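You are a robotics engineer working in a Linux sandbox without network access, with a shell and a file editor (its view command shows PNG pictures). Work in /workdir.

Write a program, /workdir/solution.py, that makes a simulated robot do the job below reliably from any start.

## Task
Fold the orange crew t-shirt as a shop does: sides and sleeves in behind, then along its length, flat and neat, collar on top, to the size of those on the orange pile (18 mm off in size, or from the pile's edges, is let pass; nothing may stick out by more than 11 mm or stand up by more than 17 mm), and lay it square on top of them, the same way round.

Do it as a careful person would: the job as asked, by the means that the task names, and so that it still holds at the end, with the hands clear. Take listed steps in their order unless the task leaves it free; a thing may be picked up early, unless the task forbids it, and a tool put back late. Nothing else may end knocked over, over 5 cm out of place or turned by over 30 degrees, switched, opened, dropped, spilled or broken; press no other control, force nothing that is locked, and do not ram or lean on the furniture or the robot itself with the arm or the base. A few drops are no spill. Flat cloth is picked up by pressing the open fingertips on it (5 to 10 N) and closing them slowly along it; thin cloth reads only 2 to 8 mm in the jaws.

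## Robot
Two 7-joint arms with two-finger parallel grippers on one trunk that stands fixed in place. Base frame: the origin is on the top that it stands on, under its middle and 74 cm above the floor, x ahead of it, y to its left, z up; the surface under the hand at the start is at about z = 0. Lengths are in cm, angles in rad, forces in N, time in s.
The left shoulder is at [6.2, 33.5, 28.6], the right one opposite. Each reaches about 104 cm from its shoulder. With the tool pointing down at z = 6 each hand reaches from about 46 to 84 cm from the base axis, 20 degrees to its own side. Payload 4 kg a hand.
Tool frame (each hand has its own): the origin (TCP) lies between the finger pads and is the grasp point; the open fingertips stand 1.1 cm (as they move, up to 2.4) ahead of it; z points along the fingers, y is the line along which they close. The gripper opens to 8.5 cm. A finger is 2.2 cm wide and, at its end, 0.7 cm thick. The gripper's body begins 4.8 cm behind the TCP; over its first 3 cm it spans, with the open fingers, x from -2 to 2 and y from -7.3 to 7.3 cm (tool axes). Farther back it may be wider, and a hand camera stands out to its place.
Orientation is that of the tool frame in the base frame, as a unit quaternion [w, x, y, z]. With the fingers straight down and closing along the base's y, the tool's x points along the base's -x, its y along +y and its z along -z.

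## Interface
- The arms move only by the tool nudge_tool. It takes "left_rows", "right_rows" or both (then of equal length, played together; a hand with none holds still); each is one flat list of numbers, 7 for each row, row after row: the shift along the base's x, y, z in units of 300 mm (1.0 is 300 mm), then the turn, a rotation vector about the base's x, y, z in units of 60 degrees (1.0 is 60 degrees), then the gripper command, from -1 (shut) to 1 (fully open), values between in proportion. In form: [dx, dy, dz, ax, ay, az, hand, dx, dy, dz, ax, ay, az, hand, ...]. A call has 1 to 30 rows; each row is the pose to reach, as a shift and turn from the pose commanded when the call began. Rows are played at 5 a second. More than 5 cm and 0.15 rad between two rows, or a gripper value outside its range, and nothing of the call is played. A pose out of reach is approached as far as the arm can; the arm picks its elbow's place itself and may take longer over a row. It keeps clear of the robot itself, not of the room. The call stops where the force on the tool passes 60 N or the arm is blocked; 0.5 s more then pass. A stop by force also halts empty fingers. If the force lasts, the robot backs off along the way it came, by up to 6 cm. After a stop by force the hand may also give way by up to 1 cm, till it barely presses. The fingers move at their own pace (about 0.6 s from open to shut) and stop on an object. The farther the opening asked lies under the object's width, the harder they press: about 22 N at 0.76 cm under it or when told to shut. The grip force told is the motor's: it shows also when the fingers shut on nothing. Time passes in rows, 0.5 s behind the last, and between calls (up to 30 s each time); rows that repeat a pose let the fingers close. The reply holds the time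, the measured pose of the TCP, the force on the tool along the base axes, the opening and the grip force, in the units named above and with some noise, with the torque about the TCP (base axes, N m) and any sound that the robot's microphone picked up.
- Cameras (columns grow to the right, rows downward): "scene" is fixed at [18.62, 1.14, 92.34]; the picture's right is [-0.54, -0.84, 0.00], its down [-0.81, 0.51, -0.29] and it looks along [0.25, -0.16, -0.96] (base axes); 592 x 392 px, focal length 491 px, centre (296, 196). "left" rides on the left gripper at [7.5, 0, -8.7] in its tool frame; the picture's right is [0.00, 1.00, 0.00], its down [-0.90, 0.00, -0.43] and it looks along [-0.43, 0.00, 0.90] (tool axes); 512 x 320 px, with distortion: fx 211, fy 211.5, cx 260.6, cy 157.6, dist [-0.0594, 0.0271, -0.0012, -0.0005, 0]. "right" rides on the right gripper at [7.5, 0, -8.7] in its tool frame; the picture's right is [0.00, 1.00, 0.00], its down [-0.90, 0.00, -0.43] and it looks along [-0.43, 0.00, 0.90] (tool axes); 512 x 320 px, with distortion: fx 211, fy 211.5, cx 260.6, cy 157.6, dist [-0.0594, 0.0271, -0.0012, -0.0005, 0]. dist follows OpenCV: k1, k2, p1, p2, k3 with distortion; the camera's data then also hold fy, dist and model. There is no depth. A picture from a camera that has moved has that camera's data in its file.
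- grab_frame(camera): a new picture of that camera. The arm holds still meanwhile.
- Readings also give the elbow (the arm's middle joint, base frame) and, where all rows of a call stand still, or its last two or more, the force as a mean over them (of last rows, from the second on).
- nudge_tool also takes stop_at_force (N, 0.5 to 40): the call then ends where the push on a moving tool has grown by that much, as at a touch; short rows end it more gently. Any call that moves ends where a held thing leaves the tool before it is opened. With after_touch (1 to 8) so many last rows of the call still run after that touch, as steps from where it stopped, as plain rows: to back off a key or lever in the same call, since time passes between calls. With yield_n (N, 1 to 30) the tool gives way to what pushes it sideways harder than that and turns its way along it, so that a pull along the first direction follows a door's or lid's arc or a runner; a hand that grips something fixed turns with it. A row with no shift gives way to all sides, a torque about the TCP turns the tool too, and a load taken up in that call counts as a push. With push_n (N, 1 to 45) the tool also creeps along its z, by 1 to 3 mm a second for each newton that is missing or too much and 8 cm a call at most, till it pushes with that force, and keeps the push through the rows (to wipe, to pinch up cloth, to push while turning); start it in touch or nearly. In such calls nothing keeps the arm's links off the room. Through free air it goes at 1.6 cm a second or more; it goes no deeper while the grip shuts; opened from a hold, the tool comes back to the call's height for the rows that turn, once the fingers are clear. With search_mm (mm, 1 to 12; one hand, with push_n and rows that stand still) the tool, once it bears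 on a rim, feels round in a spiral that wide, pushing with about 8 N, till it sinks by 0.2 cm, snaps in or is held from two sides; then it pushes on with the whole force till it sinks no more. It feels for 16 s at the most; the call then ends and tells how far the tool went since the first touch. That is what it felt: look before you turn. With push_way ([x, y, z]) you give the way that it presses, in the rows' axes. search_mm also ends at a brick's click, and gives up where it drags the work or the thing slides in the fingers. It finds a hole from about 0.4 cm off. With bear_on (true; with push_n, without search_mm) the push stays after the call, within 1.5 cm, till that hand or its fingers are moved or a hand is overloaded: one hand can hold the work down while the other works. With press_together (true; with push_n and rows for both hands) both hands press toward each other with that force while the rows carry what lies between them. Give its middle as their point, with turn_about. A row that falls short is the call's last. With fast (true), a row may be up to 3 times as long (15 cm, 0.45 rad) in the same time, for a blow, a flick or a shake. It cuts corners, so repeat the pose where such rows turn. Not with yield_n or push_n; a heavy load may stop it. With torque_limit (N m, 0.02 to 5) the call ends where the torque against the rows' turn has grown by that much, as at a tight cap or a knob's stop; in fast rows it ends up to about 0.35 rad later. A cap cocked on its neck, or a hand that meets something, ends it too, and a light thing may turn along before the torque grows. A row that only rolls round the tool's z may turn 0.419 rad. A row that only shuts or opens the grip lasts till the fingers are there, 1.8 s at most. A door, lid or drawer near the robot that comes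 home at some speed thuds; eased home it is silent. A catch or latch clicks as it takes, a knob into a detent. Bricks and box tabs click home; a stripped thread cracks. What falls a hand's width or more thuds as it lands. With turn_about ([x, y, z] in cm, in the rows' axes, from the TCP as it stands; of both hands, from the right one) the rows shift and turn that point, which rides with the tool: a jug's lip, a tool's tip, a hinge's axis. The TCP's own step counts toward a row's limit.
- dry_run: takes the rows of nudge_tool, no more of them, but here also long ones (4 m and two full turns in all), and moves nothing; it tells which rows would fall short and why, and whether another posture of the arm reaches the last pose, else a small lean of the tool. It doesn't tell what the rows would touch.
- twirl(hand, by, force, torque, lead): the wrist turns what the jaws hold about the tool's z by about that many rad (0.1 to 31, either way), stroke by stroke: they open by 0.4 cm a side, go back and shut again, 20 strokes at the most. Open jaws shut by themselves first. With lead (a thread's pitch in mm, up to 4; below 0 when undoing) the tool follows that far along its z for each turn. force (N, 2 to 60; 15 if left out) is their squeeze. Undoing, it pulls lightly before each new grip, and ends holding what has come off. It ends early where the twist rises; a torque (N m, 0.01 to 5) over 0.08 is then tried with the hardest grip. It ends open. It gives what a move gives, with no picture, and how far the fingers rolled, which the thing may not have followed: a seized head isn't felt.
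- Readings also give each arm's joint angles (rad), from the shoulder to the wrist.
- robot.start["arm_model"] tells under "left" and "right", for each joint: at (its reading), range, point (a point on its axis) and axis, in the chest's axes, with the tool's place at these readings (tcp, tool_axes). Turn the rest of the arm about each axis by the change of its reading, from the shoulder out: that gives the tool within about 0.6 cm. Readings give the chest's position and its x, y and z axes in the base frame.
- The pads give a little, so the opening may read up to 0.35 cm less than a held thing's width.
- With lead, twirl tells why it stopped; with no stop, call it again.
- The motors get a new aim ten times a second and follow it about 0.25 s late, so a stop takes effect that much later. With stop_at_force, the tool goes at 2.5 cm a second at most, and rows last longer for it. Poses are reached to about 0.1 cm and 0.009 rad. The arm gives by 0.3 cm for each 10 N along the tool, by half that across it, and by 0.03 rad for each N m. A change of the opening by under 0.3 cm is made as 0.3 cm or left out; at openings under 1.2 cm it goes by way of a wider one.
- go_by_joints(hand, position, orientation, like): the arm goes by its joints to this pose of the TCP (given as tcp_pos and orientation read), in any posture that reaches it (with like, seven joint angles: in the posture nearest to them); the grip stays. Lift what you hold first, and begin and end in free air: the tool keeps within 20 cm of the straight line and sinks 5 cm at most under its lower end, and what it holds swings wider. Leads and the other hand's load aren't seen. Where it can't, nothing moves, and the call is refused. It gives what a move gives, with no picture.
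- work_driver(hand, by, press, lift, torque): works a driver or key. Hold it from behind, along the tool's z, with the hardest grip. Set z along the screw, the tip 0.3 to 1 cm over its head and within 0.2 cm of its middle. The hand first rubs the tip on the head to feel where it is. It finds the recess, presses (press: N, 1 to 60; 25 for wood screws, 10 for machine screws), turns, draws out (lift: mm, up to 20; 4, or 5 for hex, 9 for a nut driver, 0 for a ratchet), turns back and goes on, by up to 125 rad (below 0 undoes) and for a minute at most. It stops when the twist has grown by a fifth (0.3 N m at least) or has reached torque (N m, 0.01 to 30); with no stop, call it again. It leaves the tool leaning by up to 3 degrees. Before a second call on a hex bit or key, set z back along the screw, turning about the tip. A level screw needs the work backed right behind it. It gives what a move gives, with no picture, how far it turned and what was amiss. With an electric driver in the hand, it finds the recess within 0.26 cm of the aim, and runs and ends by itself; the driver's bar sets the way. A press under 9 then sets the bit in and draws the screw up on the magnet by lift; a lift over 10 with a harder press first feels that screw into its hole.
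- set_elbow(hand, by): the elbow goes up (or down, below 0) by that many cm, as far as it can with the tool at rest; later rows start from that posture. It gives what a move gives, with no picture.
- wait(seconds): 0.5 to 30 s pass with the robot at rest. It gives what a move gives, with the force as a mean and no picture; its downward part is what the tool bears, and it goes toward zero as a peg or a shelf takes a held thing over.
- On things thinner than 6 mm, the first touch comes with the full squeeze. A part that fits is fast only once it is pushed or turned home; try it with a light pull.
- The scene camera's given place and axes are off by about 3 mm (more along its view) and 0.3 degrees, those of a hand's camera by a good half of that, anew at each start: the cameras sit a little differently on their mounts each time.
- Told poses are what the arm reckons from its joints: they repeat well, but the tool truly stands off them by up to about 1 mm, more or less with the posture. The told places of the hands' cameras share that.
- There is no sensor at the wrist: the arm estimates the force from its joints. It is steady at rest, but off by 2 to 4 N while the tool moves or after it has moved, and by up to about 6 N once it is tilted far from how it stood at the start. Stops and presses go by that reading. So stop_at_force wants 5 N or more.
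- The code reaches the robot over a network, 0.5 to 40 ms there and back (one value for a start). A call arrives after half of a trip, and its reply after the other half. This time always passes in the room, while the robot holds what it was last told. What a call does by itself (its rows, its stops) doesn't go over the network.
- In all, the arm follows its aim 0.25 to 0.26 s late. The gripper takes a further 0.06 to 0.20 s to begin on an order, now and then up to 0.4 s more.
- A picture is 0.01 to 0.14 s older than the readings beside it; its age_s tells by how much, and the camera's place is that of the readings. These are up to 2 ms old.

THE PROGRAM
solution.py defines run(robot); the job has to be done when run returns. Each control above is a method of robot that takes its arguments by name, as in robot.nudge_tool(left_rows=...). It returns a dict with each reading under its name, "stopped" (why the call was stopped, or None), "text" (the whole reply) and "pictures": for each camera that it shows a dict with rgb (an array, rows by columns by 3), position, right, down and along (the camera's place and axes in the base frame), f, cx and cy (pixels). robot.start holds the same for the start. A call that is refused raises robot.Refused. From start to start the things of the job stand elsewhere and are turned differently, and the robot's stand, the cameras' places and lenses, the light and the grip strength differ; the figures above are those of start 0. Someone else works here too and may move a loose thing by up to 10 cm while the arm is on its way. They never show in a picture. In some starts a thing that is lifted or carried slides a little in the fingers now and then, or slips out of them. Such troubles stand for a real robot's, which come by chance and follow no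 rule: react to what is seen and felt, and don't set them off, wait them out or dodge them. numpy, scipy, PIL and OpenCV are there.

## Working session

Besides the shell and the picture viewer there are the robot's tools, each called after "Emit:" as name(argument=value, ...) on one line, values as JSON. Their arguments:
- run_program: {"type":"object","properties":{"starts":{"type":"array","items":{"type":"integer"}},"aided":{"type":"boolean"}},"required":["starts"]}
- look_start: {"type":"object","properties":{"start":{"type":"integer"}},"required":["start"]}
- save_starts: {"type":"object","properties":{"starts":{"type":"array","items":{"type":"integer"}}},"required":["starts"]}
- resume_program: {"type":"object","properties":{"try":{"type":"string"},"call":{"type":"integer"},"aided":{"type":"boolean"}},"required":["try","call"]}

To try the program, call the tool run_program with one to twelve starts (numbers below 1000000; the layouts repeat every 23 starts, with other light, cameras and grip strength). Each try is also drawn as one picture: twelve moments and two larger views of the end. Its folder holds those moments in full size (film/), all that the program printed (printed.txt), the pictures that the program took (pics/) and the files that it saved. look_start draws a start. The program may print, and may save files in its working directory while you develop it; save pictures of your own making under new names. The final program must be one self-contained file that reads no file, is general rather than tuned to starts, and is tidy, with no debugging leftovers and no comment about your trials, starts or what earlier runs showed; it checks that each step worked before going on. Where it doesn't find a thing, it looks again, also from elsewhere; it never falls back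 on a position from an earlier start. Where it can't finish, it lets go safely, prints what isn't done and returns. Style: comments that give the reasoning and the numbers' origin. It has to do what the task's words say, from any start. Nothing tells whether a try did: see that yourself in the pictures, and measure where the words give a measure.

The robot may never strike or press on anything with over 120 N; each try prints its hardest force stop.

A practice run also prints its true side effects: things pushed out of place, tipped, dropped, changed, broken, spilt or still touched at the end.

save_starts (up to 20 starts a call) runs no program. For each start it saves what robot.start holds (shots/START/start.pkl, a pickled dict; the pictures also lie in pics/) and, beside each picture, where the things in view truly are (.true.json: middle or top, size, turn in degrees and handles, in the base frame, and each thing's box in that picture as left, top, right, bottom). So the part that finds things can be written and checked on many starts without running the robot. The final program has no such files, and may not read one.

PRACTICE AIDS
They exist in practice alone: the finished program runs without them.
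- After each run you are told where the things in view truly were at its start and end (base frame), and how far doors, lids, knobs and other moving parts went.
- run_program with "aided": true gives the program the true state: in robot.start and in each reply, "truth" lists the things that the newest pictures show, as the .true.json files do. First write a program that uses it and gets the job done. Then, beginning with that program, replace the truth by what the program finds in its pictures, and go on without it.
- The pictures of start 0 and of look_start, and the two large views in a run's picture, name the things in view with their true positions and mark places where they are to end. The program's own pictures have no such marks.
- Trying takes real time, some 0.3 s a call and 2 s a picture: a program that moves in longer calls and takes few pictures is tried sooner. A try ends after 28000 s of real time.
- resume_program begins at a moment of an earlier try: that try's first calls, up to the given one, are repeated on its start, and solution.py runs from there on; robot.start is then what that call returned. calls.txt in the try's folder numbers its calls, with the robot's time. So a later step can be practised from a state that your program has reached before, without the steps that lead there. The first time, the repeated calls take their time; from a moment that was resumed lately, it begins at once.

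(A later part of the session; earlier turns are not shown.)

```bash
cd /workdir && cat src/f_hands.py
```

```text
# ------------------------------------------------------------ handling cloth

HOVER = 9.0                     # fingertips over the cloth before a pinch


class Hold:
    """A pinch at a point of the cloth's edge, `out` pointing off the cloth.

    Without `across`, one fingertip is set down `bite` inside the edge and stays
    there, while the other sweeps the edge up against it. With it, both are set
    down `bite` inside and close along that direction, raising a small ridge.
    `swings` are turns of the closing line that do as well, `splays` leans that keep
    two hands apart, `support` the height of what the cloth lies on."""

    def __init__(self, point, out, bite=3.0, opening=5.0, across=None, swings=(0,), splays=((0, 0),), support=0.0):
        self.point, self.out, self.across = np.array(point), unit(out), across
        self.bite, self.opening, self.swings, self.splays, self.support = bite, opening, swings, np.array(splays, float), support

    def closing(self, swing):
        return turned(self.out if self.across is None else self.across, swing)

    def spots(self, swing):
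        """The middle between the fingertips when they touch down, and when shut."""
        if self.across is not None:
            return (self.point - self.out * self.bite,) * 2
        shut = self.point - self.closing(swing) * (self.bite - 0.2)
        return shut + self.closing(swing) * (self.opening / 2 - 0.2), shut

    def fingers(self, swing):
        """Where the two fingertips touch down."""
        return self.spots(swing)[0] + np.outer((1, -1), self.closing(swing)) * (self.opening / 2 + 0.4)

    def placed(self, frame):
        """This hold, given in a frame, as it is on the top."""
        return Hold(frame.world(self.point), frame.way(self.out), self.bite, self.opening,
                    None if self.across is None else frame.way(self.across),
                    [swing * frame.handedness() for swing in self.swings], frame.way(self.splays), self.support)


def turn_price(degrees):
    """For turning the line between two hands that hold the shirt."""
    return (degrees / 100) ** 4


def drawn_out(hang, draw):
    """The stops (as in Lay) that draw a shirt out flat which hangs down by `hang`. They
    follow the curve on which the laid part just begins to drag (a catenary, for a
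    friction of 0.6), 5 cm ahead of it. What a short draw leaves is let down in a fold."""
    ahead = np.array([0.0, 0.45, 0.8, 1.0]) * draw
    share = np.interp((ahead - 5) / hang, (-0.1, 0.36, 0.6, 0.77, 0.89, 1.0), (1.05, 0.8, 0.62, 0.44, 0.28, 0.06))
    return list(zip(draw - ahead, share * hang + 2.2, (0, 8, 16, 24))) + [(0.0, 3.3, 30)]


class Lay:
    """A kind of lay, and its price at every place on the bench.

    In a lay the shirt is lifted by one hold, or two that are `span` apart when taut,
    until it hangs free; then it is drawn down onto the top so that it trails out flat
    behind the hands. It ends in a frame: the origin between the hands, the first axis
    toward the first hold, the second along the cloth.

    `paths` are (stops, price), the stops being (place on the second axis, height,
    degrees by which the fingers trail). judge(frames, place of the first stop) prices
    how the shirt would lie."""
    TURNS = np.arange(0, 360, 10)

    def __init__(self, rig, bench, span, paths, judge):
        self.span, self.paths = span, [stops for stops, _ in paths]
        self.offsets = np.array([span / 2, -span / 2] if span else [0.0])
        xy = bench.grid.xy[::2, ::2].reshape(-1, 2)
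        reach = np.sort([rig.reach(h, xy) for h in HANDS], 0)[len(self.offsets) - 1]
        xy = xy[(xy[:, 0] > 0) & (reach < 2) & (bench.room(xy) > 1)]
        place, turn, side = (v.ravel() for v in np.meshgrid(range(len(xy)), self.TURNS, (1, -1) if span else (1,)))
        frames = Frame(xy[place], heading(turn), left_of(heading(turn)) * side[:, None])
        frames = frames[(bench.room(self.hands_at(frames, 0.0)) > 1).all(1)]
        parts = []
        for k, (stops, extra) in enumerate(paths):
            price = extra + self.hazard(bench, frames, stops)
            some = np.argsort(price)[:12000]
            parts.append((some, np.full(len(some), k), price[some] + judge(frames[some], stops[0][0])))
        some, self.path, self.own = (np.concatenate(v) for v in zip(*parts))
        self.frames = frames[some]
        self.prices = {hands: self.own + np.concatenate([self.effort(rig, frames[part[0]], hands, stops)
                                                         for part, stops in zip(parts, self.paths)])
                       for hands in itertools.permutations(HANDS, len(self.offsets))}
        least = np.full((2, len(self.TURNS)), 9.0)
        np.minimum.at(least, self.index(self.frames), np.min(list(self.prices.values()), 0))
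        self.least = (least[:, None] + turn_price(wrap(self.TURNS[:, None] - self.TURNS))).min(2) - least.min()

    def index(self, frames):
        return (frames.handedness() < 0).astype(int), np.round(bearing(frames.first) / 10).astype(int) % len(self.TURNS)

    def onward(self, frames):
        """What this kind of lay costs more than at best, for holds that lie along the
        first axis of the frames and are to end in a frame of the same handedness."""
        return self.least[self.index(frames)]

    def hands_at(self, frames, place):
        return frames.world(np.c_[self.offsets, place + 0 * self.offsets])

    def hazard(self, bench, frames, stops):
        """A price for what the hanging cloth would brush, and for holding it out over the
        floor, where it would be lost if it slipped; a single hand must not do that."""
        places = [place for place, _, _ in stops]
        swept = frames.world(list(itertools.product(np.linspace(-0.5, 0.5, 5 if self.span else 2) * max(self.span, 10),
                                                    np.linspace(min(places), max(places), 6))))
        return ((short(np.minimum(bench.fence(swept), bench.clear(swept)).min(1), 6.0) / 5) ** 2
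                + 2 * (bench.pile.distance(swept) < 0).mean(1)
                + (short(bench.pile.distance(self.hands_at(frames, 0.0)).min(1), 7.0) / 5) ** 2
                + (short(bench.depth(self.hands_at(frames, places[0])).mean(1), 0.0 if self.span else 12.0) / 8) ** 2)

    def effort(self, rig, frames, hands, stops):
        """A rough price for the arms."""
        price = 0.0
        for (place, z, trail), weight in ((stops[0], 0.5), (stops[2], 0.5), (stops[-1], 1.0)):
            xy = self.hands_at(frames, place)
            for k, h in enumerate(hands):
                if z < 5 and self.span:
                    price = price + rig.reach(h, xy[:, k], -frames.second, 3.0, -trail)
                else:
                    price = price + weight * rig.reach(h, xy[:, k], None, z - 3, limit=min(36 + z, 72))
            if self.span:
                price = price + weight * rig.tangle({h: xy[:, k] for k, h in enumerate(hands)})
        return price


class Hands:
    """Looking at cloth, pinching it, and laying it down."""

    def __init__(self, robot):
        self.rig = Rig(robot)
        self.bench = Bench(self.rig)

    # Looking

    def pictures_of(self, centre, long_way, height=58.0, apart=12.0):
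        """Pictures of a place from both hands, side by side over it; from one, where
        there is no room for both."""
        rig = self.rig
        left = long_way * np.sign(long_way[1] + 1e-6) * apart
        plan = rig.rehearse({h: view_ways(rig.arms[h], centre + side * left, height, long_way)
                             for h, side in zip(HANDS, (1, -1))}, breadth=90)
        if plan is None:
            return [self.picture_of(centre, height, long_way)]
        rig.begin(plan)
        pictures = [rig.picture(h) for h in HANDS]
        self.bench.learn(pictures)
        return pictures

    def picture_of(self, centre, height, long_way=None, offset=None):
        """One hand's picture of a place, from straight above it or `offset` aside."""
        rig = self.rig

        def ways(i):
            found = view_ways(rig.arms[HANDS[i]], centre, height, long_way)
            if offset is not None:
                found = [(norm((p + r @ CAMERA_PLACE)[:2] - centre - offset) / 15, [(p, r)], None)
                         for _, [(p, r)], _ in found]
            return {HANDS[i]: found}

        i, plan = rig.choose([0.2 * rig.reach(h, centre) for h in HANDS], ways)
        rig.begin(plan)
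        picture = rig.picture(HANDS[i])
        self.bench.learn([picture])
        return picture

    # Pinching

    def pinch_ways(self, hand, hold):
        """The ways (as in Rig.trial) in which a hand can take a hold. The tool leans
        only about its closing line, so that both fingertips touch."""
        arm, ways = self.rig.arms[hand], []
        for swing, splay, flip in itertools.product(hold.swings, hold.splays, (1, -1)):
            closing, (spot, _) = hold.closing(swing), hold.spots(swing)
            if hold.support == 0 and self.bench.room(hold.fingers(swing)).min() < 0.7:
                continue
            side = left_of(closing)
            lean = arm.easy_lean(at(spot, hold.support + 2), side * (splay @ side), side, 36 - norm(splay) / 2)
            r = tool_down(closing * flip, lean)
            p = tips_at(at(spot, hold.support), r, hold.opening)
            ways.append(((abs(swing) + norm(lean)) / 150, [(p + UP * HOVER, r), (p, r)], (swing, flip, tuple(splay))))
        return ways

    def carry_pose(self, hand, p, closing, wish=(0.0, 0.0), way=None, limit=60):
        """The tool at p, leaning as little off `wish` as the arm's reach allows."""
        arm = self.rig.arms[hand]
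        lean = arm.easy_lean(p, np.array(wish)) if way is None else arm.easy_lean(
            p, arm.easy_lean(p, np.array(wish), way, limit), None, 24)
        return p, tool_down(closing, lean)

    def carry_ways(self, hand, hold, stops, way=None, pinches=None):
        """The ways to take a hold and carry it through stops: (place, turn, lean)."""
        return [(price, poses + [self.carry_pose(hand, p, turned(hold.closing(swing) * flip, turn),
                                                 turned(splay, turn) + lean, way) for p, turn, lean in stops],
                 (swing, flip, splay)) for price, poses, (swing, flip, splay) in pinches or self.pinch_ways(hand, hold)]

    def check_edge(self, hand, hold):
        """See from close above that the edge is still where it was, and aim at it anew."""
        picture = self.rig.picture(hand)
        steps = np.arange(-4.5, 4.6, 0.15)
        xy = hold.point + steps[:, None, None] * hold.out + np.linspace(-0.6, 0.6, 5)[:, None] * left_of(hold.out)
        seen, red = picture.sample(np.concatenate([xy, np.full((*xy.shape[:2], 1), 0.6)], -1), picture.redness)
        seen = seen.all(1)
        if seen[np.abs(steps) < 1.5].all():
            cloth = np.median(red, 1) - self.bench.wood_colour(picture)[0] > CLOTH_RED / 2
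            edges = steps[:-1][cloth[:-1] & ~cloth[1:] & seen[:-1] & seen[1:]] + 0.075
            if len(edges) == 0 or np.abs(edges).min() > 3.0:
                raise Trouble("the cloth is no longer where it was seen")
            hold.point = hold.point + hold.out * edges[np.abs(edges).argmin()]

    def pinch(self, plan, check=True):
        """Take a plan's holds."""
        rig, holds = self.rig, plan.holds
        rig.begin(plan)
        for h, hold in holds.items():
            if check:
                self.check_edge(h, hold)
        down = {h: tips_at(at(hold.spots(plan.notes[h][0])[0], hold.support), rig.aim[h][1], hold.opening)
                for h, hold in holds.items()}
        rig.move({h: (down[h] + UP * 4, None, holds[h].opening) for h in holds} | {"rows": 3},
                 {h: (down[h] + UP * 1.2,) for h in holds}, {h: (down[h] + UP * 0.15,) for h in holds} | {"rows": 2})
        # The arm gives by 0.4 cm for 10 N: where it stands now is the cloth's level, and
        # 0.25 cm under that presses with 6 N. The tips grow longer as they close.
        rig.move({h: (tips_at(at(hold.spots(plan.notes[h][0])[1], hold.support + rig.pose(h)[0][2] - down[h][2] - 0.3),
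                              rig.aim[h][1], 0.0), None, 0.0) for h, hold in holds.items()} | {"rows": 5})
        self.check_grip(holds)

    def check_grip(self, hands):
        if any(self.rig.opening(h) < 0.12 for h in hands):      # cloth reads 0.2 cm or more
            raise Trouble("the fingers hold no cloth")

    def stretch(self, most):
        """Draw the hands apart until the cloth between them is taut: beyond that
        its pull grows by 2 N for each cm."""
        rig, slack = self.rig, np.inf
        way = unit(rig.aim["left"][0] - rig.aim["right"][0])
        while norm(rig.aim["left"][0] - rig.aim["right"][0]) < most:
            rig.move({h: (rig.aim[h][0] + way * side * 0.6,) for h, side in zip(HANDS, (1, -1))})
            pull = (rig.force("right") - rig.force("left")) @ way / 2
            slack = min(slack, pull, 1.0)
            if pull > max(slack, -1.0) + 2.5:
                break
        self.check_grip(HANDS)
        return norm(rig.aim["left"][0] - rig.aim["right"][0])

    def let_go(self, legs):
        """Open a little while drawing off along the first leg, which leaves the cloth
        lying flat; open fully on the way up."""
        rig = self.rig
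        first, *rest = legs
        rig.withdraw({h: (rig.aim[h][0] + (p - rig.aim[h][0]) * 0.25, None, 4.0) for h, (p, r) in first.items()} | {"rows": 3},
                     first, *({h: (*pose, OPEN) for h, pose in leg.items()} for leg in rest))

    # Choosing places

    def home(self):
        """The roomiest place that both hands reach."""
        xy = self.bench.grid.xy[60:110, 60:140].reshape(-1, 2)
        price = short(self.bench.room(xy), 25) / 10 + sum(self.rig.reach(h, xy) for h in HANDS)
        return xy[(price + np.abs(xy[:, 1]) / 50).argmin()]

    def pinch_price(self, frames, *holds):
        """A rough price for taking holds (one or two) that are given in frames."""
        rig, prices, spots = self.rig, [], [frames.world(hold.spots(0)[1]) for hold in holds]
        for hands in itertools.permutations(HANDS, len(holds)):
            price = rig.tangle(dict(zip(hands, spots))) if len(holds) == 2 else 0.0
            for h, hold, spot in zip(hands, holds, spots):
                price = price + np.min([rig.reach(h, spot, frames.way(left_of(hold.closing(swing)))) + abs(swing) / 150
                                        for swing in hold.swings], 0)
            prices.append(price)
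        # Cloth seldom lies just as planned, so 3 cm of room are asked round the fingers.
        return np.min(prices, 0) + sum((short(self.bench.room(frames.world(hold.fingers(0))).min(-1), 3.0) / 2.5) ** 2
                                       for hold in holds)

    # Laying

    def plan_lay(self, holds, kind, extra=0.0):
        """The hands, the frame and the plan for a lay; `extra` is added to its frames' prices."""
        rig, frames, span, count = self.rig, kind.frames, kind.span, len(kind.own)
        start = np.array([hold.point for hold in holds])
        middle = start.mean(0)
        turn = wrap(bearing(frames.first) - bearing(start[0] - start[-1])) if span else np.zeros(count)
        # On the way to the first stop the cloth hangs under the hands and must pass the columns.
        there = frames.origin + frames.second * np.array([stops[0][0] for stops in kind.paths])[kind.path, None]
        extra = extra + turn_price(turn)
        for f in (0.25, 0.5, 0.75):
            line = heading(bearing(start[0] - start[-1]) + f * turn)[:, None] * np.linspace(-0.5, 0.5, 5)[:, None] * span
            extra = extra + short(self.bench.fence((middle + (there - middle) * f)[:, None] + line).min(1), 6.0) / 6
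        options, totals, traits = [], [], []
        for hands, price in kind.prices.items():
            pinches = {h: self.pinch_ways(h, hold) for h, hold in zip(hands, holds)}
            pinches = {h: list({way[2]: way for _, way, _, _ in rig.trial(h, ways)}.values()) for h, ways in pinches.items()}
            plan = rig.rehearse(pinches)
            if plan:
                options.append((hands, pinches))
                totals.append(price + extra + plan.cost / 2)
                traits.append(np.c_[frames.origin / 7, frames.first * 3, frames.second, np.full(count, len(options))])
        if not options:
            raise Trouble("the arms do not reach the holds")

        def build(index):
            (hands, pinches), i = options[index // count], index % count
            frame, built = frames[i], {}
            (b, z, _), *rest = kind.paths[kind.path[i]]
            # The fingers trail at the end, so that what they hold lies down forward.
            rest += [(-4, rest[-1][1] + 1.5, rest[-1][2]), (-4, 14, rest[-1][2] / 2)]
            for h, hold, a in zip(hands, holds, kind.offsets):
                # Until it is stretched the cloth is given 4 cm of slack, or what it had.
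                near = np.sign(a) * min(abs(a) - 2, norm(hold.point - middle) - hold.bite / 2)
                between = (middle + frame.world((0, b))) / 2 + turned(unit(hold.point - middle), turn[i] / 2) * abs(near)
                stops = [(at(hold.spots(0)[1], 10), 0, 0), (at(between, 0.7 * z), turn[i] / 2, 0), (at(frame.world((near, b)), z), turn[i], 0)]
                stops += [(at(frame.world((a, place)), height), turn[i], frame.second * trail) for place, height, trail in rest]
                if not span:        # a single hand turns along with its arm
                    out = rig.arms[h].outward
                    stops = [(p, wrap(bearing(out(p)) - bearing(out(hold.point))), 0) for p, _, _ in stops]
                built[h] = self.carry_ways(h, hold, stops, frame.second if span else None, pinches[h])
            return built

        index, plan = rig.choose(np.concatenate(totals), build, np.concatenate(traits))
        frame = frames[index % count]
        self.note("lay", options[index // count][0], frame.origin, round(bearing(frame.first)), round(bearing(-frame.second)), kind.paths[kind.path[index % count]][0][0], round(plan.cost, 2), np.concatenate(totals)[index], kind.own[index % count], plan)
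        plan.holds, plan.frame, plan.kind = dict(zip(options[index // count][0], holds)), frame, kind
        return plan

    def lay(self, plan):
        """Lift the shirt by a plan's holds and lay it."""
        rig, span = self.rig, plan.kind.span
        self.pinch(plan)
        rig.move(plan.leg(2), plan.leg(3), plan.leg(4))
        self.check_grip(plan.holds)
        wider = at(plan.frame.first) * (self.stretch(span + 5) - 1.2 - span) / 2 if span else 0.0
        legs = [{h: (plan.poses[h][k][0] + wider * sign, plan.poses[h][k][1]) for h, sign in zip(plan.holds, (1, -1))}
                for k in range(5, len(plan))]
        rig.move(*legs[:-2])
        self.check_grip(plan.holds)
        self.let_go(legs[-2:])

    def plan_carry(self, holds, paths):
        """The plan for carrying holds through their stops."""
        orders = list(itertools.permutations(HANDS, len(holds)))
        i, plan = self.rig.choose([0.0, 0.0], lambda i: {
            h: self.carry_ways(h, hold, stops) for h, hold, stops in zip(orders[i], holds, paths)})
        plan.holds = dict(zip(orders[i], holds))
        return plan

    # Sliding

    def plan_slide(self, now, spots, outline, goals, prices):
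        """The plan for pressing the open fingertips on spots of a folded shirt and sliding
        it over the top into one of some frames. Spots and outline are in its frame."""
        rig, bench, pivot = self.rig, self.bench, np.mean(spots, 0)
        shift, turn = goals.world(pivot) - now.world(pivot), wrap(bearing(goals.first) - bearing(now.first))
        price = prices + norm(shift) / 150 + turn_price(1.3 * turn)
        allowed = np.minimum(np.minimum(bench.room(now.world(outline)).min(), bench.room(goals.world(outline)).min(1)), 1.0)
        for f in (0.25, 0.5, 0.75):
            price += short(bench.room(now.moved(pivot, shift * f, turn * f).world(outline)).min(1), allowed) / 2
        orders, totals = list(itertools.permutations(HANDS, len(spots))), []
        for hands in orders:
            totals.append(price.copy())
            for frames in (now, goals):
                places = {h: frames.world(spot) for h, spot in zip(hands, spots)}
                totals[-1] += sum(rig.reach(h, xy, limit=30.0) for h, xy in places.items()) / 2
                totals[-1] += rig.tangle(places) / 2 if len(spots) == 2 else 0.0

        def build(index):
            built, i = {}, index % len(price)
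            for h, spot in zip(orders[index // len(price)], spots):
                built[h] = []
                for way in [(0, 1), (0, -1), (1, 0), (-1, 0)]:
                    poses = []
                    for f in (0.0, 0.5, 1.0):
                        frame = now.moved(pivot, shift[i] * f, turn[i] * f)
                        p, closing = at(frame.world(spot)), frame.way(way)
                        r = tool_down(closing, rig.arms[h].easy_lean(p + UP * 2, way=left_of(closing), limit=36))
                        poses.append((tips_at(p, r, OPEN), r))
                    lifted = [(p + UP * HOVER, r) for p, r in poses]
                    built[h].append((0.2 * abs(way[0]), lifted[:1] + poses + lifted[-1:], None))
            return built

        traits = np.concatenate([np.c_[shift / 7, turn / 15, np.full(len(turn), k)] for k in range(2)])
        index, plan = rig.choose(np.concatenate(totals), build, traits)
        plan.frame = goals[index % len(price)]
        self.note("slide", orders[index // len(price)], shift[index % len(price)], turn[index % len(price)], plan.cost, prices[index % len(price)], plan)
        return plan

    def slide(self, plan):
        rig = self.rig
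        rig.begin(plan)
        heights = self.press(plan.leg(1), 3.0, 5.0)
        rig.withdraw(*({h: (p + UP * heights[h], r) for h, (p, r) in plan.leg(k).items()} | {"step": 1.3} for k in (2, 3)), plan.leg(4))

    def press(self, poses, clear, force):
        """Lower the fingertips from `clear` over poses until they press with a force.
        Returns how far over the poses they have stayed."""
        rig, heights, unloaded = self.rig, dict.fromkeys(poses, clear), None
        while True:
            rig.withdraw({h: (p + UP * heights[h], r) for h, (p, r) in poses.items()})
            unloaded = unloaded or {h: rig.force(h)[2] for h in poses}
            going = [h for h in poses if rig.force(h)[2] - unloaded[h] < force and heights[h] > -0.2]
            if not going:
                return heights
            for h in going:
                heights[h] -= 0.6 if heights[h] > 1.6 else 0.25

    def make_safe(self):
        """After a step went wrong: put down on the top what is still held, open the
        hands and raise them."""
        rig = self.rig
        rig.aim = {h: rig.pose(h) for h in HANDS}
        for h in HANDS:
            if rig.grip[h] < OPEN and rig.opening(h) < 0.12:
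                rig.play({h: (rig.aim[h][0] + UP * 2, None, OPEN), "rows": 3})
        holding = [h for h in HANDS if rig.opening(h) < 3.0]
        if holding:
            middle = np.mean([rig.aim[h][0] for h in holding], 0)
            if middle[2] > 12:
                shift = self.home() - middle[:2]
                for z in (middle[2], 9.0):
                    rig.play({h: self.carry_pose(h, at(rig.aim[h][0][:2] + shift, z), rig.aim[h][1][:2, 1]) for h in holding})
                    shift = np.zeros(2)
        for h in HANDS:
            p = rig.aim[h][0]
            if rig.opening(h) < OPEN - 0.5:
                rig.play({h: (p + UP * 0.5, None, OPEN), "rows": 4})
            if p[2] < 15:
                rig.play({h: self.carry_pose(h, at(p, 16), rig.aim[h][1][:2, 1])})

    def note(self, *words):
        pass
```

```bash
cd /workdir && cat src/c_see.py src/d_bench.py src/e_shirt.py
```

```text
# -------------------------------------------------------------------- seeing

CELL = 0.25                         # cm for each cell of a top view

# The log of red over green does not change with shade. Over the bare top's, the
# cloth's is higher by 0.43 and the floor's by up to 0.18; the print's is lower.
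CLOTH_RED = 0.43

# Where a hand's own open fingers show in its camera (pixels), with a margin.
OWN_FINGERS = np.array([(0, 262), (45, 243), (118, 228), (160, 182), (196, 182), (198, 228),
                        (180, 290), (342, 290), (324, 228), (326, 182), (362, 182), (404, 228),
                        (477, 243), (512, 256), (512, 320), (0, 320)])


class Picture:
    """A camera's picture, with the parts that show the robot masked out."""

    def __init__(self, data, camera, spheres):
        self.data, self.camera, self.rgb = data, camera, data["rgb"]
        self.eye = np.array(data["position"], float)
        logs = np.log(cv2.GaussianBlur(self.rgb.astype(np.float32), (0, 0), 0.7) + 4)
        self.redness = logs[..., 0] - logs[..., 1]
        self.yellowness = logs[..., 1] - logs[..., 2]
        self.clear = np.ones(self.redness.shape, np.uint8)
        if camera in HANDS:
            cv2.fillPoly(self.clear, [OWN_FINGERS], 0)
        ball = unit([v for v in itertools.product((-1, 0, 1), repeat=3) if any(v)])
        for hand, centres in spheres.items():
            count = len(ARM_RADII) if hand == camera else len(RADII)
            for i in range(count):
                pair = [i, max(i - 1, 0)] if i < len(ARM_RADII) else [i]
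                self.clear[self.covered(np.concatenate([centres[k] + ball * (RADII[k] + 1.2) for k in pair]))] = 0

    def covered(self, points):
        """The pixels that the hull of some points covers."""
        u, v = self.project(points)
        pixels, mask = np.c_[u, v][u > -9000], np.zeros(self.clear.shape, np.uint8)
        if len(pixels) > 2:
            cv2.fillConvexPoly(mask, cv2.convexHull(np.round(pixels).astype(np.int32)), 1)
        return mask > 0

    def project(self, points):
        """Pixel columns and rows of points; far outside for those not in front."""
        c = self.data
        d = np.asarray(points, float) - self.eye
        depth = d @ np.array(c["along"])
        x, y = (d @ np.array(c[axis]) / np.maximum(depth, 1e-3) for axis in ("right", "down"))
        r2 = x * x + y * y
        bad = (depth < 1.0) | (r2 > 4.0)
        k1, k2, p1, p2, k3 = c.get("dist", [0.0] * 5)
        r2 = np.minimum(r2, 4.0)
        k = 1 + r2 * (k1 + r2 * (k2 + r2 * k3))
        u = c["f"] * (x * k + 2 * p1 * x * y + p2 * (r2 + 2 * x * x)) + c["cx"]
        v = c.get("fy", c["f"]) * (y * k + p1 * (r2 + 2 * y * y) + 2 * p2 * x * y) + c["cy"]
        return np.where(bad, -1e4, u).astype(np.float32), np.where(bad, -1e4, v).astype(np.float32)

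    def sample(self, points, *layers):
        """Whether a 2-D array of points is seen, and the layers' values there."""
        u, v = self.project(points)
        rows, columns = self.clear.shape
        seen = (u > 1) & (u < columns - 2) & (v > 1) & (v < rows - 2)
        seen &= cv2.remap(self.clear, u, v, cv2.INTER_NEAREST) > 0
        return (seen, *(cv2.remap(layer, u, v, cv2.INTER_LINEAR) for layer in layers))

    def coarseness(self, points):
        """How many cm of a level plane go on one pixel at these points."""
        d = points - self.eye
        return np.abs(d @ np.array(self.data["along"])) ** 1.5 / np.sqrt(np.abs(d[..., 2])) / self.data["f"]


class Grid:
    """Cells on a level plane: rows go along x, columns along y."""

    def __init__(self, low, high, cell=CELL):
        self.low, self.cell = np.array(low, float), cell
        self.xy = np.stack(np.meshgrid(*(np.arange(a, b, cell) for a, b in zip(low, high)),
                                       indexing="ij"), -1)
        self.shape = self.xy.shape[:2]

    def points(self, z):
        return np.concatenate([self.xy, np.full((*self.shape, 1), z)], -1)

    def read(self, layer, xy, order=1):
        index = (np.asarray(xy) - self.low) / self.cell
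        return ndimage.map_coordinates(layer, np.moveaxis(index.reshape(-1, 2), -1, 0), np.float32,
                                       order=order, mode="nearest").reshape(index.shape[:-1])

    def depth(self, mask):
        """Signed distance to a mask's rim in cm, positive inside."""
        inside, outside = (cv2.distanceTransform(m.astype(np.uint8), cv2.DIST_L2, 5) for m in (mask, ~mask))
        return np.clip(np.where(mask, inside - 0.5, 0.5 - outside) * self.cell, -200, 200)

    def disc(self, radius):
        n = 2 * int(round(radius / self.cell)) + 1
        return cv2.getStructuringElement(cv2.MORPH_ELLIPSE, (n, n))

    def morph(self, mask, operation, radius):
        return cv2.morphologyEx(mask.astype(np.uint8), operation, self.disc(radius)) > 0

    def piece(self, mask, xy):
        """The connected part of a mask that lies nearest to a point."""
        labels = ndimage.label(mask)[0]
        return labels == labels.flat[np.where(mask, norm(self.xy - xy), np.inf).argmin()]

    def outline(self, mask):
        contours = cv2.findContours(mask.astype(np.uint8), cv2.RETR_EXTERNAL, cv2.CHAIN_APPROX_NONE)[0]
        return max(contours, key=len)[:, 0, ::-1] * self.cell + self.low


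class TopView:
    """Pictures laid together on a level plane: which cells are known, which show
    cloth, and how much print. `ignore` gives the corners of a thing to leave out."""

    def __init__(self, pictures, bench, centre, half, z, ignore=None, cell=CELL):
        self.pictures, self.z = pictures, z
        self.grid = grid = Grid(centre - half, centre + half, cell)
        points = grid.points(z)
        reds, coarse = [], []
        for pic in pictures:
            seen, red = pic.sample(points, pic.redness)
            if ignore is not None:
                seen &= pic.sample(points, pic.covered(ignore).astype(np.float32))[1] < 0.5
            reds.append(red - bench.wood_colour(pic)[0])
            # A slanting view is as bad as a coarse one: it shifts whatever stands up.
            slant = norm(points[..., :2] - pic.eye[:2]) / (pic.eye[2] - z)
            unsure = 0.0 if pic.camera in HANDS else 0.15       # the scene camera is the worse mounted
            coarse.append(np.where(seen, pic.coarseness(points) + 0.25 * slant + unsure, np.inf))
        reds, coarse = np.array(reds), np.array(coarse)
        best = coarse.min(0)
        self.known = np.isfinite(best)
        # Cloth is where all good views show it; that drops the sides of raised folds.
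        self.red = np.where(self.known, np.where(coarse <= 1.25 * best, reds, np.inf).min(0), 0.0)
        self.on_top = bench.depth(grid.xy) > 0
        self.orange = grid.morph(self.red > CLOTH_RED * np.where(self.on_top, 0.5, 0.7), cv2.MORPH_OPEN, 0.5)
        # The print makes holes and notches in the orange, none over 2.5 cm wide.
        self.cloth = ndimage.binary_fill_holes(grid.morph(self.orange, cv2.MORPH_CLOSE, 1.3)) & self.known
        sharpest = np.take_along_axis(reds, coarse.argmin(0)[None], 0)[0]
        inner = grid.morph(self.cloth, cv2.MORPH_ERODE, 1.0)
        self.print = np.clip((0.7 - sharpest / CLOTH_RED) / 0.5, 0, 1) * inner


def view_ways(arm, target, height, long_way=None):
    """Ways (as in Rig.trial) for the hand's camera to have the target in the middle
    of the picture's clear upper part (15 degrees over its axis), from as nearly
    straight above as may be and with `long_way` across the picture."""
    out = arm.outward(target)
    ups = heading(bearing(out) + np.array([0, 30, -30, 60, -60]))
    if long_way is not None:
        ups = heading(bearing(long_way) + np.array([90, -90, 70, -70, 110, -110]))
    ways = []
    for up, back, aside in itertools.product(ups, (0, 8, -8, 16, -16, 26, 38), (0, 10, -10, 20, -20)):
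        eye = at(target - out * back + left_of(out) * aside, height)
        sight = unit(at(target) - eye)
        right = unit(np.cross(sight, at(up)))
        z = spin(right, CAMERA_PITCH - 15) @ sight
        r = np.column_stack([np.cross(right, z), right, z])
        skew = 0 if long_way is None else abs(up @ long_way)
        ways.append(((back ** 2 + aside ** 2) / 800 + 0.5 * skew, [(eye - r @ CAMERA_PLACE, r)], None))
    return ways


# ----------------------------------------------------------------- the bench

class Slab(Frame):
    """A folded shirt: its middle, the direction from its collar to its fold, its
    length and width, and the height of its top."""

    def __init__(self, centre, along, size, top):
        super().__init__(centre, along, left_of(along))
        self.centre, self.along, self.size, self.top = self.origin, self.first, np.array(size), top

    def distance(self, xy):
        """How far points lie outside the rectangle; negative inside."""
        d = np.abs(self.local(xy)) - self.size / 2
        return norm(np.maximum(d, 0)) + np.minimum(d.max(-1), 0)

    def corners(self, margin=0.0):
        return self.world(np.array([(1, 1), (1, -1), (-1, -1), (-1, 1)]) * (self.size / 2 + margin))

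    def box(self, margin):
        return np.array([at(xy, z) for xy in self.corners(margin) for z in (0.0, self.top)])


class Bench:
    """What is known of the top that the robot stands on: its front edge, the walls
    round it, what stands on it, and the pile."""

    def __init__(self, rig):
        self.rig, self.pile = rig, None
        self.grid = Grid((-50, -100), (120, 130), 1.0)
        self.bare = np.zeros(self.grid.shape, bool)
        self.seen = np.zeros(self.grid.shape, bool)
        self.steps = []
        self.columns = np.array([arm.shoulder[:2] for arm in rig.arms.values()])
        self.start_spheres = np.concatenate([rig.spheres(h)[0] for h in HANDS])
        self.colours = {}

    def depth(self, xy):
        """Distance in from the front edge."""
        return self.offset - xy @ self.normal

    def wood_colour(self, pic):
        """The bare top's redness and yellowness in a picture; where too little of it
        shows, those last seen by that camera."""
        seen, red, yellow = pic.sample(self.grid.points(0), pic.redness, pic.yellowness)
        seen &= (self.depth(self.grid.xy) > 2) & (self.depth(self.grid.xy) < 65)
        if pic.camera in self.colours:
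            known = self.colours[pic.camera]
            seen &= (np.abs(red - known[0]) < 0.15) & (yellow > known[1] - 0.15)
        if seen.sum() > 150:
            self.colours[pic.camera] = np.median(red[seen]), np.median(yellow[seen])
        return self.colours.get(pic.camera, (0.22, 0.34))      # the usual figures for this wood

    def find_edge(self, pictures):
        """The front edge is the longest straight line with the redder floor beyond it."""
        grid = Grid((-20, -90), (110, 110), 0.5)
        for pic in pictures:
            seen, red = pic.sample(grid.points(0), pic.redness)
            plain = ndimage.binary_erosion(seen & (np.abs(red - np.median(red[seen])) < 0.3), iterations=4)
            slope = np.stack([ndimage.gaussian_filter(red, 1.5, order=o) for o in ((1, 0), (0, 1))], -1) / grid.cell
            steep = plain & (norm(slope) > 0.02)
            self.steps.append(np.c_[grid.xy[steep], slope[steep]])
        steps = np.concatenate(self.steps)
        xy, slope, lines = steps[:, :2], steps[:, 2:], []
        for normal in heading(np.arange(-85, 85, 0.5)):
            votes = np.clip(slope @ normal, -0.08, 0.08) * (np.abs(unit(slope) @ normal) > 0.9)
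            bins = np.arange(0, 90, 0.25) + (self.columns @ normal).max()
            tally = ndimage.gaussian_filter1d(np.histogram(xy @ normal, bins, weights=votes)[0], 2)
            lines.append((tally.max(), bins[tally.argmax()] + 0.125, normal))
        _, self.offset, self.normal = max(lines, key=lambda line: line[0])
        self.along = left_of(self.normal)

    def learn(self, pictures):
        """Add pictures to the map of the top."""
        grid = self.grid
        on_top = self.depth(grid.xy) > 0
        for pic in pictures:
            seen, red, yellow = pic.sample(grid.points(0), pic.redness, pic.yellowness)
            red, yellow = (layer - wood for layer, wood in zip((red, yellow), self.wood_colour(pic)))
            # Walls and things are greyer or bluer than wood; cloth lies on wood.
            cloth = ndimage.binary_fill_holes(grid.morph(seen & (red > 0.1), cv2.MORPH_CLOSE, 2))
            bare = seen & on_top & (((np.abs(red) < 0.1) & (yellow > -0.09)) | cloth)
            self.bare |= grid.morph(bare, cv2.MORPH_OPEN, 2)
            self.seen |= seen & on_top
        # A wall is taken to stand just behind the farthest bare top seen that way, or
        # behind the arms as they stood at first, and 13 cm or more from a shoulder.
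        self.rig.walls = []
        taken = grid.morph(self.seen & ~grid.morph(self.bare, cv2.MORPH_CLOSE, 2), cv2.MORPH_OPEN, 2)
        for normal in (-self.normal, self.along, -self.along):
            offset = max(np.sort(grid.xy[self.bare] @ normal)[-40] - 1, (self.columns @ normal).max() + 13,
                         (self.start_spheres[:, :2] @ normal + np.tile(RADII, 2)).max() + 2)
            self.rig.walls.append((normal, offset))
            taken |= grid.xy @ normal > offset
        for foot in (*self.columns, (0.0, 0.0)):
            taken |= norm(grid.xy - foot) < 6.0
        self.clearance = grid.depth(~taken)

    def clear(self, xy):
        """Distance from whatever stands on the top, the pile apart."""
        return self.grid.read(self.clearance, xy)

    def room(self, xy):
        """Distance from anything that is not bare top."""
        room = np.minimum(self.depth(xy), self.clear(xy))
        return room if self.pile is None else np.minimum(room, self.pile.distance(xy))

    def fence(self, xy):
        """Distance from the line of the columns and the mast. Cloth that is taken across
        that line catches on them."""
        column, half = self.columns.max(0), np.abs(xy)[..., 1:] * [0, 1] + xy[..., :1] * [1, 0]
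        return norm(half - column * np.clip(half @ column / (column @ column), 0, 1)[..., None]) - 6.0

    def cramp(self, xy):
        """A price for cloth that lies on points (the last axis but one). Lying partly
        on the pile or hanging over the edge is less bad than meeting a column; with
        a quarter over the edge it may slide to the floor."""
        over, clear = np.clip(-self.depth(xy) / 3, 0, 1).mean(-1), np.minimum(self.clear(xy), self.fence(xy))
        return (short(clear, 1.0).max(-1) / 5 + 3 * (clear < 0).mean(-1)
                + 2 * over + (over / 0.15) ** 4 + 3 * np.clip(1 - self.pile.distance(xy) / 2, 0, 1).mean(-1))


# A shirt of the pile as it shows from above, in its own axes: its size, and the
# print's bar and emblem as (from, to, half width).
SLAB_SIZE = np.array([23.6, 21.0])
SLAB_PRINT = ((7.0, 9.3, 6.0, 1.0), (-1.2, 6.1, 3.7, 0.45))


def print_pattern(uv):
    """How much print a folded shirt shows at points of its own."""
    return sum(share * np.clip(np.minimum(np.minimum(uv[..., 0] - a, b - uv[..., 0]),
                                          half - np.abs(uv[..., 1])) + 0.5, 0, 1)
               for a, b, half, share in SLAB_PRINT)


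def find_slab(view, near=None, within=np.inf):
    """The place in a view that looks most like a folded shirt, and how much so
    (1 at best): cloth within the rectangle, none round it, the print in its place."""
    grid, step = view.grid, int(round(1.0 / view.grid.cell))
    cloth, printed = (cv2.blur(layer.astype(np.float32), (step, step))[::step, ::step]
                      for layer in (view.known * (2.0 * view.cloth - 1), view.print))
    xy = grid.xy[::step, ::step]
    kernel = Grid((-20, -20), (21, 21), 1.0).xy
    allowed = np.ones(cloth.shape, bool) if near is None else norm(xy - near) < within
    best = (-np.inf, None)
    for along in heading(np.arange(0, 360, 6)):
        slab = Slab((0, 0), along, SLAB_SIZE, view.z)
        d, pattern = slab.distance(kernel), print_pattern(slab.local(kernel))
        inside, ring = d < -0.5, (d > 0.5) & (d < 3)
        shape = 0.3 * inside / inside.sum() - 0.2 * ring / ring.sum()
        pattern = (pattern - pattern[inside].mean()) * inside
        score = sum(cv2.filter2D(layer, -1, weights.astype(np.float32), borderType=cv2.BORDER_CONSTANT)
                    for layer, weights in ((cloth, shape), (printed, 0.5 * pattern / (pattern ** 2).sum())))
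        k = np.unravel_index(np.where(allowed, score, -np.inf).argmax(), score.shape)
        if score[k] > best[0]:
            best = (score[k], Slab(xy[k], along, SLAB_SIZE, view.z))
    return best[1], best[0]


def fit_slab(view, slab):
    """Fit the rectangle to the cloth's outline: its sides give the direction, and
    the outer tenth of the outline on each side gives that side's place."""
    body = view.grid.morph(view.orange | (slab.distance(view.grid.xy) < -2.5), cv2.MORPH_OPEN, 0.5)
    rim = view.grid.outline(view.grid.piece(body, slab.centre))
    rim = rim[(np.abs(slab.distance(rim)) < 3.5) & (view.grid.read(view.grid.depth(view.known), rim) > 1)]
    for _ in range(3):
        uv = slab.local(rim)
        slopes, bounds = [], np.zeros((2, 2))
        for axis, sign in itertools.product((0, 1), (-1, 1)):
            side = uv[(sign * uv[:, axis] > slab.size[axis] / 2 - 3.5)
                      & (np.abs(uv[:, 1 - axis]) < slab.size[1 - axis] / 2 - 3)]
            if len(side) < 6 / view.grid.cell:
                bounds[axis, (sign + 1) // 2] = np.nan
                continue
            bounds[axis, (sign + 1) // 2] = sign * (np.percentile(sign * side[:, axis], 90) + view.grid.cell / 2)
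            if (axis, sign) != (0, -1):             # the collar's end is not straight
                slopes.append(np.polyfit(side[:, 1 - axis], side[:, axis], 1)[0] * (1 if axis else -1))
        for axis in (0, 1):                         # a hidden side is taken from its opposite
            low, high = bounds[axis]
            if np.isnan(low) or np.isnan(high):
                middle = np.nan_to_num(np.fmax(low + slab.size[axis] / 2, high - slab.size[axis] / 2))
                bounds[axis] = middle + slab.size[axis] * np.array([-0.5, 0.5])
        along = turned(slab.along, np.degrees(np.mean(slopes)) if slopes else 0.0)
        slab = Slab(slab.world(bounds.mean(1)), along, bounds[:, 1] - bounds[:, 0], slab.top)
    return slab


def print_height(pictures, slab):
    """The height at which two pictures from different places agree on the print."""
    uv = Grid((-3, -8), (11, 8)).xy
    heights, agreement = np.arange(1.0, 12.0, 0.2), []
    for z in heights:
        points = np.concatenate([slab.world(uv), np.full((*uv.shape[:2], 1), z)], -1)
        (seen_a, a), (seen_b, b) = (pic.sample(points, pic.redness) for pic in pictures)
        both = seen_a & seen_b
        agreement.append(np.corrcoef(a[both], b[both])[0, 1] if both.mean() > 0.5 else -1)
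    return heights[np.argmax(agreement)], max(agreement)


# ----------------------------------------------------------------- the shirt

# The shirt as measured lying flat: u runs from the hem to the collar, v across.
HEM, ARMPIT, TIP, SEAM, NECK = np.array([(0, 17.7), (31, 17.25), (38.4, 26.5), (43.3, 14.5), (47.7, 5.6)])
HALF_OUTLINE = np.array([HEM, ARMPIT, (30.8, 21.1), TIP, SEAM, NECK, (46.8, 2.5)])
OUTLINE = np.concatenate([HALF_OUTLINE, HALF_OUTLINE[::-1] * [1, -1]])
MIRROR = np.array([1.0, -1.0])
DIAGONAL = norm(TIP - HEM * MIRROR)
LENGTH = NECK[0]
PRINT_MIDDLE = np.array([31.8, 0.0])        # the print's centre of area; it covers 60 cm2
HALF_WIDTH = 10.2               # with both sides folded in: just inside the pile's width
STRIP = np.array([(0, 1), (LENGTH, 1), (LENGTH, -1), (0, -1)]) * [1, HALF_WIDTH]


def along_rim(polygon, step=1.0):
    """Points at even steps round a polygon."""
    closed = np.concatenate([polygon, polygon[:1]])
    way = np.r_[0, np.cumsum(norm(np.diff(closed, axis=0)))]
    return np.column_stack([np.interp(np.arange(0, way[-1], step), way, c) for c in closed.T])


def inside(polygon, points):
    """Signed distance of points to a polygon's rim, positive inside."""
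    contour = polygon.astype(np.float32)
    return np.array([cv2.pointPolygonTest(contour, (float(x), float(y)), True)
                     for x, y in points.reshape(-1, 2)]).reshape(points.shape[:-1])


def spread_over(polygon, step=6.0):
    """Points evenly over a polygon, with its corners."""
    points = Grid(polygon.min(0) + 1, polygon.max(0), step).xy.reshape(-1, 2)
    return np.concatenate([points[inside(polygon, points) > 0], polygon])


def shirt_in(frames, first, second):
    """The shirt's own frame, where it trails behind two held points of its +v side."""
    t = unit(first - second)
    own = Frame((first + second) / 2, t, -left_of(t))
    return Frame(frames.world(own.local(np.zeros(2))), *(frames.way(np.array([own.first[k], own.second[k]])) for k in (0, 1)))


class Cloth:
    """The shirt in a view: its cells and its rim. For each point of the rim: whether it
    is a true edge on the bare top, and the way that points out of the cloth."""
    STEP = 0.5                  # between the rim's points

    def __init__(self, view, bench):
        self.view, grid = view, view.grid
        cloth = view.cloth & (bench.depth(grid.xy) > -4)
        by_pile = bench.pile.distance(grid.xy)
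        # Cloth on both sides of the pile may be one piece that lies across it.
        labels, count = ndimage.label(cloth | (~view.known & (by_pile < 5)))
        areas = np.bincount(labels[cloth], minlength=count + 1) * grid.cell ** 2
        self.area = areas.max()
        if self.area < 100:             # even a tight heap covers twice that
            raise Trouble("the shirt is not in sight")
        self.mask = cloth & (labels == areas.argmax())
        self.mask &= grid.morph(grid.morph(self.mask, cv2.MORPH_OPEN, 1.0), cv2.MORPH_DILATE, 4.0)
        self.cells = grid.xy[self.mask]
        self.centre = self.cells.mean(0)
        self.depth = grid.depth(self.mask)
        self.sure = view.known & (bench.depth(grid.xy) > 0.5)
        self.sure[[0, -1]] = self.sure[:, [0, -1]] = False
        self.rim = rim = along_rim(ndimage.gaussian_filter1d(grid.outline(self.mask), 1.5, 0, mode="wrap"), self.STEP)
        self.true_edge = grid.read(grid.depth(self.sure), rim) > 0.7
        self.unseen = (~self.true_edge & (bench.depth(rim) > 2) & (bench.pile.distance(rim) > 5)).sum() * self.STEP
        # Within 4 cm of an edge point: where the cloth's weight lies, and its share,
        # which is a half on a straight edge and a quarter at a square corner.
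        disc = grid.disc(4.0).astype(np.float32)
        self.share, *middle = (grid.read(cv2.filter2D((self.mask * layer).astype(np.float32), -1, disc / disc.sum()), rim)
                               for layer in (1.0, grid.xy[..., 0], grid.xy[..., 1]))
        self.out = unit(rim - np.column_stack(middle) / self.share[:, None])
        self.corners = np.flatnonzero((self.share == ndimage.minimum_filter1d(self.share, 11, mode="wrap"))
                                      & (self.share < 0.44) & self.true_edge)
        self.print_area = (view.print * self.mask).sum() * grid.cell ** 2
        self.print_middle = np.average(self.cells, 0, view.print[self.mask] + 1e-9)

    def flanks(self):
        """Stretches of the rim that look like the shirt's side, from the hem's corner by
        the armpit's notch to the sleeve's tip, the likeliest first. Each comes as its
        unlikeness, the shirt's frame, and the rim's points at the hem's corner and at
        the shoulder seam (or, if that is folded away, at the tip)."""
        rim, share, count, found = self.rim, self.share, len(self.rim), []
        hollow = dot(np.roll(rim, 6, 0) + np.roll(rim, -6, 0) - 2 * rim, self.out)
        notches = np.flatnonzero((hollow == ndimage.maximum_filter1d(hollow, 15, mode="wrap")) & (hollow > 1.2))
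        for armpit, way in itertools.product(notches, (1, -1)):
            options = []
            for hem, tip in itertools.permutations(self.corners, 2):
                side, sleeve = (way * steps % count * self.STEP for steps in (armpit - hem, tip - armpit))
                if not (18 < side < 38 and 7 < sleeve < 20):
                    continue
                first = unit(rim[armpit] - rim[hem])
                frame = Frame((0, 0), first, left_of(first) * np.sign(left_of(first) @ self.out[armpit]))
                frame.origin = rim[armpit] - frame.way(ARMPIT)
                seam = (tip + way * int(norm(SEAM - TIP) / self.STEP + 2)) % count
                shorter = frame.local(rim[hem])[0]      # pleats shorten the side; nothing lengthens it
                off = [shorter / (5 if shorter > 0 else 2), (side - ARMPIT[0] + shorter) / 2,
                       norm(frame.local(rim[tip]) - TIP) / 3, *short(0.27, share[[hem, tip]]) / 0.08]
                open_seam = norm(frame.local(rim[seam]) - SEAM) < 4.5 and self.true_edge[seam]
                options.append((norm(np.array(off)) + (not open_seam), frame, hem, seam if open_seam else tip))
            found += sorted(options, key=lambda option: option[0])[:1]
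        return sorted((option for option in found if option[0] < 3.5), key=lambda option: option[0])

    def fit(self, frame, near):
        """Fit the flat shirt's outline to the cloth round its point `near`, from a frame
        on. Returns the new frame and the mean gap that is left within 10 cm."""
        grid, rim = self.view.grid, along_rim(OUTLINE)
        weights = np.exp(-(norm(rim - near) / 16) ** 2) + 0.03
        printed = np.clip((self.print_area - 40) / 15, 0, 1) * np.exp(-(norm(near - PRINT_MIDDLE) / 25) ** 2)
        sure = self.sure.astype(np.float32)

        def misfit(change):
            shirt = frame.moved(near, change[:2], change[2])
            xy = shirt.world(rim)
            off = (shirt.world(PRINT_MIDDLE) - self.print_middle) * printed
            return np.r_[weights * grid.read(self.depth, xy) * grid.read(sure, xy), np.tile(off, 6)]

        def slopes(change):     # over steps that are longer than a cell's grain
            return np.column_stack([(misfit(change + step) - misfit(change - step)) / 0.4 for step in 0.2 * np.eye(3)])

        change = optimize.least_squares(misfit, np.zeros(3), slopes, loss="cauchy", f_scale=0.6, x_scale=[1, 1, 2]).x
        shirt = frame.moved(near, change[:2], change[2])
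        xy = shirt.world(rim[norm(rim - near) < 10])
        return shirt, np.where(grid.read(sure, xy) > 0.5, np.abs(grid.read(self.depth, xy)), 1.5).mean()

    def sides(self, frame, places):
        """Where the cloth begins and ends along the frame's second axis, at places on its first."""
        u, v = frame.local(self.cells).T
        rows = [v[np.abs(u - place) < 0.5] for place in places]
        return np.array([(row.min(), row.max()) if len(row) else (0.0, 0.0) for row in rows])

    def strip(self):
        """The frame of a shirt with its sides folded in, its length and its sides."""
        _, size, degrees = cv2.minAreaRect(self.rim.astype(np.float32))
        first = heading(degrees + 90 * (size[1] > size[0]))
        first *= np.sign((self.print_middle - self.centre) @ first) or 1
        frame = Frame(self.centre, first, left_of(first))
        for _ in range(2):
            hem, neck = np.percentile(frame.local(self.cells)[:, 0], [0.3, 99.9])
            places = hem + np.arange(2.0, 39.0)
            slope, offset = np.polyfit(places - hem, self.sides(frame, places).mean(1), 1)
            first = unit(frame.way((1, slope)))
            frame = Frame(frame.world((hem, offset)), first, left_of(first))
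        return frame, neck - hem, self.sides(frame, np.arange(2.0, 43.0))
```

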